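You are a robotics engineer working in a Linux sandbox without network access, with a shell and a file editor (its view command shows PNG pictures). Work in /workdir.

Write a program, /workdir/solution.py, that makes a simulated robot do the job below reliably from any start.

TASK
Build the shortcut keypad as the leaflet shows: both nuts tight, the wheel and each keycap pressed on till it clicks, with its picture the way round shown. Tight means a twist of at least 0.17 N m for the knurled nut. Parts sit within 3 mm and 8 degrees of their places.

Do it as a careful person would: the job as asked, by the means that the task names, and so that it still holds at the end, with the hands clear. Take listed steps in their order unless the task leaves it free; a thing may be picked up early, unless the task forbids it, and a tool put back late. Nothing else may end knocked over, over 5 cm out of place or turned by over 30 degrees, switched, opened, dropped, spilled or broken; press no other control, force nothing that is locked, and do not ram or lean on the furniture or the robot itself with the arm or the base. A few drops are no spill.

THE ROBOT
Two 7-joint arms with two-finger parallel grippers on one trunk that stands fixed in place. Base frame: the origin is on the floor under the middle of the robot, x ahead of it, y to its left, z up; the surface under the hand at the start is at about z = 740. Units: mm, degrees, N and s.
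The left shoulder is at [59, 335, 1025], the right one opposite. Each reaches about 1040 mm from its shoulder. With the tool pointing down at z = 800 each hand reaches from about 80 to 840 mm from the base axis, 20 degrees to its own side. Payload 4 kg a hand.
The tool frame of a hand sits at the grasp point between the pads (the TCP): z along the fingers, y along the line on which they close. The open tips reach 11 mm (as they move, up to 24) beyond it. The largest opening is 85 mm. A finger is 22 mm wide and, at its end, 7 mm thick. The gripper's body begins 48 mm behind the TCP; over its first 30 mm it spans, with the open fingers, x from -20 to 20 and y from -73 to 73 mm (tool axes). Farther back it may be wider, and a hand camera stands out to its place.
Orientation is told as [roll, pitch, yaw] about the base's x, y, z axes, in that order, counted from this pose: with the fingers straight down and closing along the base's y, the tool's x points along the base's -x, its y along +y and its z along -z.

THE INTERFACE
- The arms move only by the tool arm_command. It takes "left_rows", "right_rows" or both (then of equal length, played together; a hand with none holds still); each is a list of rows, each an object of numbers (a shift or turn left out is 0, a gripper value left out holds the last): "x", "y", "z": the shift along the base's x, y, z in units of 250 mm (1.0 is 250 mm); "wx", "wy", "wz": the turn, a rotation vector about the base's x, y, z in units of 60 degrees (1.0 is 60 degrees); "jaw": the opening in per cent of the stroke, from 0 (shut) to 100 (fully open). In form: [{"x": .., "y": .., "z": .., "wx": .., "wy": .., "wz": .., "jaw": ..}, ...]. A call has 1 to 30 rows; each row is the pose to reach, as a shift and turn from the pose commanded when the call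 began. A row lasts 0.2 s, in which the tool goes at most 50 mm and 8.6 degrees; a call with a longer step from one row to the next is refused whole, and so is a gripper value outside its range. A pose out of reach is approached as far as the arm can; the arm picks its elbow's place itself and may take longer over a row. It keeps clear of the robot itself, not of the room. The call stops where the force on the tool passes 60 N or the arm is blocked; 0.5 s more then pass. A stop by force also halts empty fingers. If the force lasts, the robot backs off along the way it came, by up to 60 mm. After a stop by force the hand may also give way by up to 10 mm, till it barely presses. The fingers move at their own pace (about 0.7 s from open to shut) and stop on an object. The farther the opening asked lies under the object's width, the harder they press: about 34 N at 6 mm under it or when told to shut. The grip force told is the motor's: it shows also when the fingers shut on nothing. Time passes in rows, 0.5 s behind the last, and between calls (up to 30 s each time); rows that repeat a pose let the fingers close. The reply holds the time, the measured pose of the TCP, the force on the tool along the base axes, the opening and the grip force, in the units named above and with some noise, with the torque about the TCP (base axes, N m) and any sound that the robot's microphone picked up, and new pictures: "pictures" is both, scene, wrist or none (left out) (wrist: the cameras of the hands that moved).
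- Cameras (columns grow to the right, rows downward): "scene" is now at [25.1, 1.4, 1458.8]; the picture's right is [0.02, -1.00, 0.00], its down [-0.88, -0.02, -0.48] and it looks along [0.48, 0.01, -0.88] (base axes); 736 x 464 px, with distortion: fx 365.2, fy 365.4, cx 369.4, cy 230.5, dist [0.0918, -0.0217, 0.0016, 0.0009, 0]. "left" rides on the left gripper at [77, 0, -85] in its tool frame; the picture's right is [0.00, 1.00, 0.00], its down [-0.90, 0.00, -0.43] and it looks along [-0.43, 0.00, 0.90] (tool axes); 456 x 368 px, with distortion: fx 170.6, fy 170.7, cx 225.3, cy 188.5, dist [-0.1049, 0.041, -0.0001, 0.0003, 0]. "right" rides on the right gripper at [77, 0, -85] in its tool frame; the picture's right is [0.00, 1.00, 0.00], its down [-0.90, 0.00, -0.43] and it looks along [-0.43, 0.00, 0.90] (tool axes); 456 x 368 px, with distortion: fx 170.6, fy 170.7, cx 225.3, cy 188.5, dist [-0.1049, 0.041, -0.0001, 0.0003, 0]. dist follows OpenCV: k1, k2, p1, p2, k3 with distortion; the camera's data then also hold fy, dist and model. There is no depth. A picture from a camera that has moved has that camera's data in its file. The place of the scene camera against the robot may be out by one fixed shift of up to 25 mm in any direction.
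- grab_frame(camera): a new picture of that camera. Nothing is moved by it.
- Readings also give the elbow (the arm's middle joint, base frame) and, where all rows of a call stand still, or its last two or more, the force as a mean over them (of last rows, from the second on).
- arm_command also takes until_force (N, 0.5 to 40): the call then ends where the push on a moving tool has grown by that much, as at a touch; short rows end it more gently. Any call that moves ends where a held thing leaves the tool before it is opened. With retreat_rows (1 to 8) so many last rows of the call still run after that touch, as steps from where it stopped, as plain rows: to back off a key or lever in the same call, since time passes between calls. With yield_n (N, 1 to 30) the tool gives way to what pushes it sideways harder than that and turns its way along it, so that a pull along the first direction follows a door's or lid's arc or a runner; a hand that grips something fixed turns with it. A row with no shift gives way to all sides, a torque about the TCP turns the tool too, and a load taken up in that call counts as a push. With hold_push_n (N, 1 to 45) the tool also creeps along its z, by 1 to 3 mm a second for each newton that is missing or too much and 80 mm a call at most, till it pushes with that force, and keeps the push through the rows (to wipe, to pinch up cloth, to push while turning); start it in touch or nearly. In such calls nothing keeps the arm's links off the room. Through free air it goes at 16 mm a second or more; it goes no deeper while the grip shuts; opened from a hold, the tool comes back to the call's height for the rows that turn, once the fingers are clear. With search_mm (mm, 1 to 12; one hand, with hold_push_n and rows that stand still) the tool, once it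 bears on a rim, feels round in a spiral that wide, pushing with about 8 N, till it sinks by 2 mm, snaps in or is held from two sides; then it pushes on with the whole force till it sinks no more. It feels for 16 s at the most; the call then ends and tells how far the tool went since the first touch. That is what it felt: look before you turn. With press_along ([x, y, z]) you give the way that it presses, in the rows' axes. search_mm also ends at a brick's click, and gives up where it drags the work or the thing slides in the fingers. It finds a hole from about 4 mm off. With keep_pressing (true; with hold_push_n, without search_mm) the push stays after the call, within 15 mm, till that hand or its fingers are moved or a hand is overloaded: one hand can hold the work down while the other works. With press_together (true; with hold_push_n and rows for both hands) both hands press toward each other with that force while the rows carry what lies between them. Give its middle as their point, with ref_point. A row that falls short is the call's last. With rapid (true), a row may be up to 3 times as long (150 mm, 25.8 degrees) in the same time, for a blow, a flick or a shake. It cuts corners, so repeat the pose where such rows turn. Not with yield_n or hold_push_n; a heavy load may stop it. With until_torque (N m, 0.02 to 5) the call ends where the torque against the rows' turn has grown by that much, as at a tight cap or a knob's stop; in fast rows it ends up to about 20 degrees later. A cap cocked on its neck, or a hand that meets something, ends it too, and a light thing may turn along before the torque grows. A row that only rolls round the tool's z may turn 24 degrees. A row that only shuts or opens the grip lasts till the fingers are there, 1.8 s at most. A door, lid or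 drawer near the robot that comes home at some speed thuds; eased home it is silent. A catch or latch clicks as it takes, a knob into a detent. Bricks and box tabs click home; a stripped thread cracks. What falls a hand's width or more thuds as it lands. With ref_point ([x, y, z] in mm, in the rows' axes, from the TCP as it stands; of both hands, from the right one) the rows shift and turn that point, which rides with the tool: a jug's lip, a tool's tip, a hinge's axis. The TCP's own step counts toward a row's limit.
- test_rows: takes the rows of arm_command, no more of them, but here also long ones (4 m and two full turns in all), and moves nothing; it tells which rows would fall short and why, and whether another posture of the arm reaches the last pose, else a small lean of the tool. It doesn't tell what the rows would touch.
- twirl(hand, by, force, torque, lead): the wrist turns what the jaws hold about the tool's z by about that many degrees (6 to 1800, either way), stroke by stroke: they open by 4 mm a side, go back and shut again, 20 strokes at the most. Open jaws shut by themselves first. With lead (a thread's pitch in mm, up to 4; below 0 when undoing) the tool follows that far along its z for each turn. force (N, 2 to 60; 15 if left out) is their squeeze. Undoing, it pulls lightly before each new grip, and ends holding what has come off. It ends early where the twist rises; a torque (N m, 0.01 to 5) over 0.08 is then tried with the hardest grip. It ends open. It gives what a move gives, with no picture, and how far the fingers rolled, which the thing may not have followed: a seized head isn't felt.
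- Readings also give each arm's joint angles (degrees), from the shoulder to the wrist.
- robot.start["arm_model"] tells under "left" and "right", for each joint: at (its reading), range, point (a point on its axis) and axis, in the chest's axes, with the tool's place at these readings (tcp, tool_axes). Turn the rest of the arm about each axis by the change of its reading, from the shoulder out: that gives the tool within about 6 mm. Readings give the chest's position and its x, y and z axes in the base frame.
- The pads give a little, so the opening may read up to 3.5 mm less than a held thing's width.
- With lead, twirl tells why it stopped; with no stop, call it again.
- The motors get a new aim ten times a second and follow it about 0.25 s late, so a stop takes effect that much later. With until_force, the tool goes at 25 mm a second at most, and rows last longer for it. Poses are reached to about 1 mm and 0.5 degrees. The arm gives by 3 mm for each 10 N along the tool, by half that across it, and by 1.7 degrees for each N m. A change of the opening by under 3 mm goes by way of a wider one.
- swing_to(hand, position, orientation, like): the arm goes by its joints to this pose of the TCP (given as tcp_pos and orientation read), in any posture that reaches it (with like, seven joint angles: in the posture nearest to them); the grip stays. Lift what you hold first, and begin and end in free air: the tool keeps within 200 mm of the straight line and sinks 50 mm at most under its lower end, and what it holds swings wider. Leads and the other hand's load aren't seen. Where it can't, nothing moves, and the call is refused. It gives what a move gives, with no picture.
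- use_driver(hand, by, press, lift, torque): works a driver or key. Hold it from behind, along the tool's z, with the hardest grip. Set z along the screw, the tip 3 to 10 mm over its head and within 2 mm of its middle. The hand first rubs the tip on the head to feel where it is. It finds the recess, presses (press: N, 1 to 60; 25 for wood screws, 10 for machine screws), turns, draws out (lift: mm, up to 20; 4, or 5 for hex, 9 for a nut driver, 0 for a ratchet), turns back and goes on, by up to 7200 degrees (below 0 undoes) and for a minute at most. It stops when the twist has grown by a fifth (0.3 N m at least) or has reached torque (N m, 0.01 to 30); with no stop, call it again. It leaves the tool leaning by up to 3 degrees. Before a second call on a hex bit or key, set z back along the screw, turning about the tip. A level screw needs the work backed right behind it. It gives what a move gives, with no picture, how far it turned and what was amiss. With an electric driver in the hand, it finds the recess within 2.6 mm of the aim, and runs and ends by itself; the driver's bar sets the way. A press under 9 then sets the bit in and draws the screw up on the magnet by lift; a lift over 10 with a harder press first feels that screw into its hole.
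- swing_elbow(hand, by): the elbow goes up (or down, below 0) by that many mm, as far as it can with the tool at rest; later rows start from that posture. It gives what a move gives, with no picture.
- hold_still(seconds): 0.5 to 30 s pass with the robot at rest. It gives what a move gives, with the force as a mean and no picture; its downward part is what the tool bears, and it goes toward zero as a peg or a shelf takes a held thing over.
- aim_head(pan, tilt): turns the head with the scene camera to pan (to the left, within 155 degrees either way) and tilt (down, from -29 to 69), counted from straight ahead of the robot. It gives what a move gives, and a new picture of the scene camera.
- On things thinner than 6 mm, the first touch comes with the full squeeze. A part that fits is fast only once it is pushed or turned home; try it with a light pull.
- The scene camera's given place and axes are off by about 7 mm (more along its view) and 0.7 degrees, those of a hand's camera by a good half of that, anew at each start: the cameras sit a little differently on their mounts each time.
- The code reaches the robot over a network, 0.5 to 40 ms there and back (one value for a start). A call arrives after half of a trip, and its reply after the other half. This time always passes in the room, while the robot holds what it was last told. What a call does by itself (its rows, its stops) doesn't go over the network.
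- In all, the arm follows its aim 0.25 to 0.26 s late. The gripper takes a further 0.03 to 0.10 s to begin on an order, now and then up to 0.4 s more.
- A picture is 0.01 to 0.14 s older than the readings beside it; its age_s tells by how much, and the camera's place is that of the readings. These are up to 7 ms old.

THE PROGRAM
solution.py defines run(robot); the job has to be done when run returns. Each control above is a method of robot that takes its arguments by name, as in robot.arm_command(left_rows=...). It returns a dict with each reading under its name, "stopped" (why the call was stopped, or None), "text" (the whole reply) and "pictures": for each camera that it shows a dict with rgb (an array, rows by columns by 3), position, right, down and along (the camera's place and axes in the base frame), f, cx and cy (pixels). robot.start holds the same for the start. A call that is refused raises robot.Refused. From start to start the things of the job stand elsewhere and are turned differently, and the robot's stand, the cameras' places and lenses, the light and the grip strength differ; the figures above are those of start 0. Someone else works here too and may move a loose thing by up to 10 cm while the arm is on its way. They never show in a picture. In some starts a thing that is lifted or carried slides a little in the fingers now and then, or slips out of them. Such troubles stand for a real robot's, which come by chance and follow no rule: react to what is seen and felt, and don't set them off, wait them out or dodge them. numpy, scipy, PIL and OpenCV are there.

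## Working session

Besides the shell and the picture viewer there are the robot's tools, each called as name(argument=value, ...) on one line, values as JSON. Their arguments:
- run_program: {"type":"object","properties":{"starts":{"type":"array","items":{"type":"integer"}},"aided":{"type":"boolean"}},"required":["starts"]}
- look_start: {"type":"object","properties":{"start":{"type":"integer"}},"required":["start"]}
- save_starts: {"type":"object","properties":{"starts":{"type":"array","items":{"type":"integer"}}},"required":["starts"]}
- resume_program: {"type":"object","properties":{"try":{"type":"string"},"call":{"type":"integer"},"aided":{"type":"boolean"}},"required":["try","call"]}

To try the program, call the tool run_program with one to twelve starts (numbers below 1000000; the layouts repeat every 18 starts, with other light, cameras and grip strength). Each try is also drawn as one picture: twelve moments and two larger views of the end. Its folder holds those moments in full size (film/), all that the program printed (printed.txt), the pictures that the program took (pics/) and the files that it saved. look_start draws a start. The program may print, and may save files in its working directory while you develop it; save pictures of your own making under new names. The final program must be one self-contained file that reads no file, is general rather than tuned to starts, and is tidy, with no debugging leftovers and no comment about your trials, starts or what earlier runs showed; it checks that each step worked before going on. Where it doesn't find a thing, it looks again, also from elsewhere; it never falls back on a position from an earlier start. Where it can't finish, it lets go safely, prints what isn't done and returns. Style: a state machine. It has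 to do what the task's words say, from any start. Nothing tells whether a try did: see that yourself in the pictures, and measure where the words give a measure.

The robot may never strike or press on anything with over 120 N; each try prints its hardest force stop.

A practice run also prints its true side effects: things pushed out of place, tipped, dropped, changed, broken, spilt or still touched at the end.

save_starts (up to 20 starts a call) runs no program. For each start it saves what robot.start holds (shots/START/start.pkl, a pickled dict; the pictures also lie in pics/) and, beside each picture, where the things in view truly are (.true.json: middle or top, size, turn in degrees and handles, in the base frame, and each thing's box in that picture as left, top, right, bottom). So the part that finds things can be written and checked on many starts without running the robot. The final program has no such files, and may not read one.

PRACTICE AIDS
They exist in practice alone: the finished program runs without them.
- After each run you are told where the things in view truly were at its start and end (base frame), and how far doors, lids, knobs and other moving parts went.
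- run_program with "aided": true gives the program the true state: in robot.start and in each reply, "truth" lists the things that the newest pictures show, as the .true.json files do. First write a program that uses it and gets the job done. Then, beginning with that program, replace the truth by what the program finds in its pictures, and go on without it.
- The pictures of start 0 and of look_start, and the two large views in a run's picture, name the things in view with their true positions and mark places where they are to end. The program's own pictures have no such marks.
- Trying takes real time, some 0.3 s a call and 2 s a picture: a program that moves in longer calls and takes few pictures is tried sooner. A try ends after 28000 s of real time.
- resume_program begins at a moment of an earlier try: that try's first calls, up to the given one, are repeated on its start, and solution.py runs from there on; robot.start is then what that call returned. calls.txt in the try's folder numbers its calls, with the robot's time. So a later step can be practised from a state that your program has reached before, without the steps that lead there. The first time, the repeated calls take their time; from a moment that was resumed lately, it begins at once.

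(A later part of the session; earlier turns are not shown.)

run_program(starts=[184,188,194,139,155,114,144,195], aided=true)

```text
start 184: the program ran to its end; ended at 1064 s after 636 calls; force stops 0; side effects: none; picture: runs/071_start184/film.png
truly, at the start (base frame, mm): keypad case middle [508.0, -63.0, 761.0], turned 153.0 degrees; flat battery middle [338.0, -31.0, 746.0], turned 50.0 degrees; switch board middle [289.0, 129.0, 751.0], turned 89.0 degrees; key plate middle [459.0, 164.0, 744.0], turned -84.0 degrees; knurled nut middle [263.0, 283.0, 748.0], turned 54.0 degrees; knurled nut middle [359.0, 167.0, 748.0], turned 55.0 degrees; red keycap middle [506.0, -273.0, 746.0], turned 99.0 degrees; green keycap middle [444.0, -220.0, 746.0], turned -142.0 degrees; yellow keycap middle [381.0, 58.0, 746.0], turned 81.0 degrees; blue keycap middle [318.0, -265.0, 746.0], turned 115.0 degrees; white keycap middle [581.0, -240.0, 746.0], turned 82.0 degrees; black keycap middle [510.0, -370.0, 746.0], turned 120.0 degrees; orange keycap middle [558.0, 36.0, 746.0], turned -139.0 degrees; purple keycap middle [543.0, -411.0, 746.0], turned -51.0 degrees; keypad wheel middle [366.0, -135.0, 748.0], turned 85.0 degrees; keypad leaflet middle [758.0, -76.0, 873.0], turned -89.0 degrees
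truly, at the end (base frame, mm): keypad case middle [517.0, -50.0, 761.0], turned 133.0 degrees; switch board middle [518.0, -49.0, 770.0], turned 133.0 degrees; key plate middle [518.0, -49.0, 765.0], turned 133.0 degrees; knurled nut middle [460.0, 11.0, 777.0], turned -114.0 degrees; knurled nut middle [574.0, -110.0, 777.0], turned 159.0 degrees; red keycap middle [506.0, -273.0, 746.0], turned 99.0 degrees; green keycap middle [444.0, -220.0, 746.0], turned -142.0 degrees; yellow keycap middle [381.0, 58.0, 746.0], turned 81.0 degrees; blue keycap middle [318.0, -265.0, 746.0], turned 115.0 degrees; white keycap middle [581.0, -240.0, 746.0], turned 82.0 degrees; black keycap middle [510.0, -370.0, 746.0], turned 120.0 degrees; orange keycap middle [558.0, 36.0, 746.0], turned -139.0 degrees; purple keycap middle [543.0, -411.0, 746.0], turned -51.0 degrees; keypad wheel middle [366.0, -135.0, 748.0], turned 85.0 degrees; lid middle [650.0, 570.0, 908.0], turned -95.0 degrees; putty eraser middle [398.0, -610.0, 749.0], turned -98.0 degrees
not done: red keycap, green keycap, white keycap, black keycap, yellow keycap, orange keycap, blue keycap, purple keycap, wheel

start 188: the program ran to its end; ended at 1122 s after 637 calls; force stops 0; side effects: none; picture: runs/071_start188/film.png
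truly, at the start (base frame, mm): keypad case middle [429.0, 71.0, 761.0], turned 6.0 degrees; flat battery middle [411.0, 230.0, 746.0], turned -6.0 degrees; switch board middle [507.0, 340.0, 751.0], turned 88.0 degrees; key plate middle [604.0, 214.0, 744.0], turned 92.0 degrees; knurled nut middle [351.0, 410.0, 748.0], turned -113.0 degrees; knurled nut middle [384.0, -79.0, 748.0], turned -139.0 degrees; red keycap middle [579.0, -63.0, 746.0], turned -36.0 degrees; green keycap middle [413.0, -1.0, 746.0], turned -154.0 degrees; yellow keycap middle [584.0, -204.0, 746.0], turned -135.0 degrees; blue keycap middle [544.0, 146.0, 746.0], turned -168.0 degrees; white keycap middle [474.0, 150.0, 746.0], turned -136.0 degrees; black keycap middle [485.0, -94.0, 746.0], turned 0.0 degrees; orange keycap middle [522.0, -187.0, 746.0], turned 17.0 degrees; purple keycap middle [636.0, -123.0, 746.0], turned -76.0 degrees; keypad wheel middle [360.0, -195.0, 748.0], turned -71.0 degrees
truly, at the end (base frame, mm): keypad case middle [430.0, 72.0, 761.0], turned 5.0 degrees; switch board middle [430.0, 72.0, 770.0], turned 5.0 degrees; key plate middle [429.0, 72.0, 765.0], turned 5.0 degrees; knurled nut middle [347.0, 65.0, 777.0], turned 138.0 degrees; knurled nut middle [512.0, 79.0, 777.0], turned 21.0 degrees; red keycap middle [579.0, -63.0, 746.0], turned -36.0 degrees; green keycap middle [413.0, -1.0, 746.0], turned -154.0 degrees; yellow keycap middle [584.0, -204.0, 746.0], turned -135.0 degrees; blue keycap middle [544.0, 146.0, 746.0], turned -168.0 degrees; white keycap middle [474.0, 150.0, 746.0], turned -136.0 degrees; black keycap middle [485.0, -94.0, 746.0], turned 0.0 degrees; orange keycap middle [522.0, -187.0, 746.0], turned 17.0 degrees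; purple keycap middle [636.0, -123.0, 746.0], turned -76.0 degrees; keypad wheel middle [360.0, -195.0, 748.0], turned -71.0 degrees; putty eraser middle [448.0, -510.0, 749.0], turned -98.0 degrees; pastels middle [548.0, -500.0, 750.0], turned -84.0 degrees
not done: red keycap, green keycap, white keycap, black keycap, yellow keycap, orange keycap, blue keycap, purple keycap, wheel

start 194: the program ran to its end; ended at 1203 s after 681 calls; force stops 0; side effects: none; picture: runs/071_start194/film.png
truly, at the start (base frame, mm): keypad case middle [473.0, -37.0, 761.0], turned -18.0 degrees; flat battery middle [443.0, 165.0, 746.0], turned -127.0 degrees; switch board middle [368.0, 331.0, 751.0], turned 2.0 degrees; key plate middle [565.0, 243.0, 744.0], turned 82.0 degrees; knurled nut middle [650.0, 79.0, 748.0], turned 6.0 degrees; knurled nut middle [384.0, -152.0, 748.0], turned 111.0 degrees; red keycap middle [290.0, -78.0, 746.0], turned 14.0 degrees; green keycap middle [427.0, -211.0, 746.0], turned -47.0 degrees; yellow keycap middle [370.0, 82.0, 746.0], turned -69.0 degrees; blue keycap middle [492.0, 97.0, 746.0], turned 104.0 degrees; white keycap middle [449.0, -260.0, 746.0], turned -39.0 degrees; black keycap middle [570.0, -322.0, 746.0], turned -177.0 degrees; orange keycap middle [480.0, -131.0, 746.0], turned 29.0 degrees; purple keycap middle [592.0, 114.0, 746.0], turned 154.0 degrees; keypad wheel middle [543.0, -178.0, 748.0], turned -172.0 degrees; keypad leaflet middle [788.0, -60.0, 873.0], turned -88.0 degrees
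truly, at the end (base frame, mm): keypad case middle [475.0, -38.0, 761.0], turned -19.0 degrees; switch board middle [475.0, -39.0, 770.0], turned 161.0 degrees; key plate middle [476.0, -39.0, 765.0], turned 161.0 degrees; knurled nut middle [554.0, -65.0, 777.0], turned 149.0 degrees; knurled nut middle [397.0, -11.0, 777.0], turned 100.0 degrees; red keycap middle [290.0, -78.0, 746.0], turned 14.0 degrees; green keycap middle [427.0, -211.0, 746.0], turned -47.0 degrees; yellow keycap middle [370.0, 82.0, 746.0], turned -69.0 degrees; blue keycap middle [492.0, 96.0, 746.0], turned 104.0 degrees; white keycap middle [449.0, -260.0, 746.0], turned -39.0 degrees; black keycap middle [570.0, -322.0, 746.0], turned -177.0 degrees; orange keycap middle [480.0, -131.0, 746.0], turned 29.0 degrees; purple keycap middle [593.0, 114.0, 746.0], turned 154.0 degrees; keypad wheel middle [543.0, -178.0, 748.0], turned -172.0 degrees; putty eraser middle [448.0, -560.0, 749.0], turned -98.0 degrees; pastels middle [548.0, -550.0, 750.0], turned -84.0 degrees
setback: the part slipped out of the fingers
setback: the part slipped out of the fingers
not done: red keycap, green keycap, white keycap, black keycap, yellow keycap, orange keycap, blue keycap, purple keycap, wheel

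start 139: the program ran to its end; ended at 1117 s after 643 calls; force stops 0; side effects: none; picture: runs/071_start139/film.png
truly, at the start (base frame, mm): keypad case middle [434.0, 40.0, 761.0], turned 109.0 degrees; flat battery middle [317.0, 64.0, 746.0], turned -68.0 degrees; switch board middle [415.0, 252.0, 751.0], turned 94.0 degrees; key plate middle [542.0, 281.0, 744.0], turned -96.0 degrees; knurled nut middle [605.0, 29.0, 748.0], turned 75.0 degrees; knurled nut middle [556.0, 62.0, 748.0], turned 118.0 degrees; red keycap middle [557.0, -30.0, 746.0], turned 162.0 degrees; green keycap middle [335.0, -138.0, 746.0], turned 77.0 degrees; yellow keycap middle [388.0, -230.0, 746.0], turned -23.0 degrees; blue keycap middle [608.0, -239.0, 746.0], turned -146.0 degrees; white keycap middle [437.0, -350.0, 746.0], turned -36.0 degrees; black keycap middle [403.0, -114.0, 746.0], turned 151.0 degrees; orange keycap middle [448.0, -259.0, 746.0], turned 156.0 degrees; purple keycap middle [280.0, -201.0, 746.0], turned 47.0 degrees; keypad wheel middle [652.0, -181.0, 748.0], turned 72.0 degrees; keypad leaflet middle [743.0, 81.0, 873.0], turned -88.0 degrees
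truly, at the end (base frame, mm): keypad case middle [435.0, 37.0, 761.0], turned 107.0 degrees; switch board middle [435.0, 37.0, 770.0], turned 107.0 degrees; key plate middle [435.0, 36.0, 765.0], turned 107.0 degrees; knurled nut middle [459.0, -42.0, 777.0], turned 160.0 degrees; knurled nut middle [411.0, 116.0, 777.0], turned 172.0 degrees; red keycap middle [557.0, -30.0, 746.0], turned 162.0 degrees; green keycap middle [335.0, -138.0, 746.0], turned 77.0 degrees; yellow keycap middle [388.0, -230.0, 746.0], turned -23.0 degrees; blue keycap middle [608.0, -239.0, 746.0], turned -146.0 degrees; white keycap middle [437.0, -350.0, 746.0], turned -36.0 degrees; black keycap middle [403.0, -114.0, 746.0], turned 151.0 degrees; orange keycap middle [448.0, -259.0, 746.0], turned 156.0 degrees; purple keycap middle [280.0, -201.0, 746.0], turned 47.0 degrees; keypad wheel middle [652.0, -181.0, 748.0], turned 72.0 degrees; putty eraser middle [398.0, -560.0, 749.0], turned -98.0 degrees; pastels middle [498.0, -550.0, 750.0], turned -84.0 degrees
not done: red keycap, green keycap, white keycap, black keycap, yellow keycap, orange keycap, blue keycap, purple keycap, wheel

start 155: the program ran to its end; ended at 1092 s after 623 calls; force stops 0; side effects: none; picture: runs/071_start155/film.png
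truly, at the start (base frame, mm): keypad case middle [536.0, 66.0, 761.0], turned -109.0 degrees; flat battery middle [357.0, 246.0, 746.0], turned 28.0 degrees; switch board middle [514.0, 310.0, 751.0], turned -96.0 degrees; key plate middle [657.0, 293.0, 744.0], turned -90.0 degrees; knurled nut middle [672.0, 31.0, 748.0], turned -69.0 degrees; knurled nut middle [679.0, 102.0, 748.0], turned -22.0 degrees; red keycap middle [570.0, -171.0, 746.0], turned -114.0 degrees; green keycap middle [577.0, -242.0, 746.0], turned 123.0 degrees; yellow keycap middle [329.0, 154.0, 746.0], turned 16.0 degrees; blue keycap middle [637.0, 132.0, 746.0], turned -152.0 degrees; white keycap middle [420.0, 191.0, 746.0], turned 66.0 degrees; black keycap middle [710.0, -247.0, 746.0], turned -77.0 degrees; orange keycap middle [430.0, 83.0, 746.0], turned -41.0 degrees; purple keycap middle [617.0, -201.0, 746.0], turned 105.0 degrees; keypad wheel middle [418.0, -20.0, 748.0], turned -58.0 degrees; keypad leaflet middle [843.0, 187.0, 873.0], turned -100.0 degrees
truly, at the end (base frame, mm): keypad case middle [537.0, 66.0, 761.0], turned -110.0 degrees; switch board middle [538.0, 66.0, 770.0], turned -109.0 degrees; key plate middle [538.0, 66.0, 765.0], turned -109.0 degrees; knurled nut middle [565.0, 144.0, 777.0], turned -80.0 degrees; knurled nut middle [510.0, -12.0, 777.0], turned -58.0 degrees; red keycap middle [570.0, -171.0, 746.0], turned -114.0 degrees; green keycap middle [577.0, -242.0, 746.0], turned 123.0 degrees; yellow keycap middle [329.0, 154.0, 746.0], turned 16.0 degrees; blue keycap middle [637.0, 132.0, 746.0], turned -152.0 degrees; white keycap middle [420.0, 191.0, 746.0], turned 66.0 degrees; black keycap middle [710.0, -247.0, 746.0], turned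 -77.0 degrees; orange keycap middle [430.0, 83.0, 746.0], turned -41.0 degrees; purple keycap middle [617.0, -201.0, 746.0], turned 105.0 degrees; keypad wheel middle [418.0, -20.0, 748.0], turned -58.0 degrees; putty eraser middle [498.0, -510.0, 749.0], turned -98.0 degrees; pastels middle [598.0, -500.0, 750.0], turned -84.0 degrees
SWING 2
not done: red keycap, green keycap, white keycap, black keycap, yellow keycap, orange keycap, blue keycap, purple keycap, wheel

start 114: the program ran to its end; ended at 1170 s after 661 calls; force stops 0; side effects: none; picture: runs/071_start114/film.png
truly, at the start (base frame, mm): keypad case middle [632.0, -215.0, 761.0], turned -108.0 degrees; flat battery middle [510.0, 116.0, 746.0], turned 137.0 degrees; switch board middle [438.0, 311.0, 751.0], turned 93.0 degrees; key plate middle [547.0, 276.0, 744.0], turned -87.0 degrees; knurled nut middle [390.0, 56.0, 748.0], turned 148.0 degrees; knurled nut middle [288.0, 105.0, 748.0], turned 179.0 degrees; red keycap middle [442.0, 0.0, 746.0], turned -31.0 degrees; green keycap middle [335.0, -97.0, 746.0], turned -19.0 degrees; yellow keycap middle [512.0, 55.0, 746.0], turned 170.0 degrees; blue keycap middle [512.0, -120.0, 746.0], turned -112.0 degrees; white keycap middle [283.0, 29.0, 746.0], turned 116.0 degrees; black keycap middle [334.0, 31.0, 746.0], turned -173.0 degrees; orange keycap middle [495.0, -193.0, 746.0], turned -111.0 degrees; purple keycap middle [423.0, -183.0, 746.0], turned -2.0 degrees; keypad wheel middle [571.0, 116.0, 748.0], turned -167.0 degrees; putty eraser middle [448.0, -460.0, 749.0], turned -98.0 degrees
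truly, at the end (base frame, mm): keypad case middle [518.0, -38.0, 761.0], turned -150.0 degrees; switch board middle [518.0, -38.0, 770.0], turned 30.0 degrees; key plate middle [519.0, -38.0, 765.0], turned 30.0 degrees; knurled nut middle [590.0, 4.0, 777.0], turned 131.0 degrees; knurled nut middle [447.0, -79.0, 777.0], turned 159.0 degrees; red keycap middle [442.0, 0.0, 746.0], turned -31.0 degrees; green keycap middle [335.0, -97.0, 746.0], turned -19.0 degrees; yellow keycap middle [512.0, 55.0, 746.0], turned 170.0 degrees; blue keycap middle [512.0, -120.0, 746.0], turned -112.0 degrees; white keycap middle [283.0, 29.0, 746.0], turned 116.0 degrees; black keycap middle [334.0, 31.0, 746.0], turned -173.0 degrees; orange keycap middle [495.0, -193.0, 746.0], turned -111.0 degrees; purple keycap middle [423.0, -183.0, 746.0], turned -2.0 degrees; keypad wheel middle [571.0, 116.0, 748.0], turned -167.0 degrees; putty eraser middle [448.0, -460.0, 749.0], turned -98.0 degrees; pastels middle [548.0, -450.0, 750.0], turned -84.0 degrees
setback: the fingers did not close on the nut
not done: red keycap, green keycap, white keycap, black keycap, yellow keycap, orange keycap, blue keycap, purple keycap, wheel

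start 144: the program ran to its end; ended at 992 s after 605 calls; force stops 0; side effects: none; picture: runs/071_start144/film.png
truly, at the start (base frame, mm): keypad case middle [500.0, -83.0, 761.0], turned -4.0 degrees; flat battery middle [496.0, 166.0, 746.0], turned 110.0 degrees; switch board middle [566.0, 137.0, 751.0], turned -89.0 degrees; key plate middle [669.0, 203.0, 744.0], turned 92.0 degrees; knurled nut middle [474.0, 60.0, 748.0], turned -157.0 degrees; knurled nut middle [508.0, -169.0, 748.0], turned -50.0 degrees; red keycap middle [606.0, -236.0, 746.0], turned 51.0 degrees; green keycap middle [359.0, -98.0, 746.0], turned -152.0 degrees; yellow keycap middle [351.0, -209.0, 746.0], turned -79.0 degrees; blue keycap middle [651.0, 5.0, 746.0], turned -149.0 degrees; white keycap middle [423.0, 63.0, 746.0], turned 81.0 degrees; black keycap middle [543.0, -9.0, 746.0], turned -55.0 degrees; orange keycap middle [432.0, -239.0, 746.0], turned 169.0 degrees; purple keycap middle [396.0, -298.0, 746.0], turned -163.0 degrees; keypad wheel middle [369.0, 81.0, 748.0], turned 106.0 degrees; putty eraser middle [498.0, -610.0, 749.0], turned -98.0 degrees
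truly, at the end (base frame, mm): keypad case middle [503.0, -73.0, 761.0], turned -11.0 degrees; switch board middle [504.0, -73.0, 770.0], turned 169.0 degrees; key plate middle [503.0, -74.0, 765.0], turned 169.0 degrees; knurled nut middle [585.0, -90.0, 777.0], turned -46.0 degrees; knurled nut middle [422.0, -57.0, 777.0], turned 5.0 degrees; red keycap middle [606.0, -236.0, 746.0], turned 51.0 degrees; green keycap middle [359.0, -98.0, 746.0], turned -152.0 degrees; yellow keycap middle [351.0, -209.0, 746.0], turned -79.0 degrees; blue keycap middle [651.0, 5.0, 746.0], turned -149.0 degrees; white keycap middle [423.0, 63.0, 746.0], turned 81.0 degrees; black keycap middle [543.0, -9.0, 746.0], turned -55.0 degrees; orange keycap middle [432.0, -239.0, 746.0], turned 169.0 degrees; purple keycap middle [396.0, -298.0, 746.0], turned -163.0 degrees; keypad wheel middle [369.0, 81.0, 748.0], turned 106.0 degrees; putty eraser middle [498.0, -610.0, 749.0], turned -98.0 degrees; pastels middle [598.0, -600.0, 750.0], turned -84.0 degrees
not done: red keycap, green keycap, white keycap, black keycap, yellow keycap, orange keycap, blue keycap, purple keycap, wheel

start 195: the program ran to its end; ended at 1161 s after 652 calls; force stops 0; side effects: none; picture: runs/071_start195/film.png
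truly, at the start (base frame, mm): keypad case middle [431.0, -19.0, 761.0], turned -90.0 degrees; flat battery middle [331.0, 304.0, 746.0], turned 70.0 degrees; switch board middle [456.0, 205.0, 751.0], turned -85.0 degrees; key plate middle [550.0, 73.0, 744.0], turned 91.0 degrees; knurled nut middle [283.0, -53.0, 748.0], turned -176.0 degrees; knurled nut middle [349.0, -123.0, 748.0], turned 61.0 degrees; red keycap middle [428.0, -238.0, 746.0], turned 78.0 degrees; green keycap middle [392.0, -163.0, 746.0], turned 79.0 degrees; yellow keycap middle [370.0, 44.0, 746.0], turned 53.0 degrees; blue keycap middle [397.0, -290.0, 746.0], turned -92.0 degrees; white keycap middle [562.0, -290.0, 746.0], turned 47.0 degrees; black keycap middle [514.0, -119.0, 746.0], turned 169.0 degrees; orange keycap middle [457.0, -176.0, 746.0], turned 12.0 degrees; purple keycap middle [308.0, 5.0, 746.0], turned 106.0 degrees; keypad wheel middle [350.0, -10.0, 748.0], turned -76.0 degrees; pastels middle [498.0, -600.0, 750.0], turned -84.0 degrees
truly, at the end (base frame, mm): keypad case middle [432.0, -20.0, 761.0], turned -90.0 degrees; switch board middle [432.0, -21.0, 770.0], turned -90.0 degrees; key plate middle [432.0, -21.0, 765.0], turned -90.0 degrees; knurled nut middle [432.0, 63.0, 777.0], turned 80.0 degrees; knurled nut middle [433.0, -103.0, 777.0], turned -15.0 degrees; red keycap middle [428.0, -238.0, 746.0], turned 78.0 degrees; green keycap middle [392.0, -163.0, 746.0], turned 79.0 degrees; yellow keycap middle [370.0, 44.0, 746.0], turned 53.0 degrees; blue keycap middle [397.0, -290.0, 746.0], turned -92.0 degrees; white keycap middle [562.0, -290.0, 746.0], turned 47.0 degrees; black keycap middle [514.0, -119.0, 746.0], turned 169.0 degrees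; orange keycap middle [457.0, -176.0, 746.0], turned 12.0 degrees; purple keycap middle [308.0, 5.0, 746.0], turned 106.0 degrees; keypad wheel middle [350.0, -10.0, 748.0], turned -76.0 degrees; lid middle [650.0, 570.0, 908.0], turned -95.0 degrees; putty eraser middle [398.0, -610.0, 749.0], turned -98.0 degrees
not done: red keycap, green keycap, white keycap, black keycap, yellow keycap, orange keycap, blue keycap, purple keycap, wheel
```

```bash
cd /workdir; cp dev/solution_final_070.py solution.py; cmp solution.py runs/070_start184/solution.py && echo same; python3 dev/tq.py 071; python3 -c "
import cv2, numpy as np
ims=[cv2.imread('runs/070_start186/pics/'+n) for n in ('085_left.png','099_left.png','132_right.png','144_right.png')]
cv2.imwrite('dev/m_186.png', np.hstack(ims))"
```

```text
same
free 0.046 slope 0.0072 rms 0.028
194/nut4 g20 past seat 32 T=0.277 
155/nut3 g21 past seat 35 T=0.294 
155/nut4 g21 past seat 30 T=0.260 
194/nut3 g21 past seat 34 T=0.293 
195/nut4 g21 past seat 29 T=0.253 
195/nut3 g22 past seat 38 T=0.317 
139/nut4 g22 past seat 35 T=0.296 
139/nut3 g22 past seat 34 T=0.287 
114/nut4 g23 past seat 34 T=0.292 
114/nut3 g23 past seat 33 T=0.281 
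188/nut3 g32 past seat 41 T=0.343 
188/nut4 g33 past seat 38 T=0.320 
144/nut3 g42 past seat 35 T=0.301 
144/nut4 g42 past seat 38 T=0.321 
184/nut3 g44 past seat 37 T=0.315 
184/nut4 g44 past seat 36 T=0.302 
```

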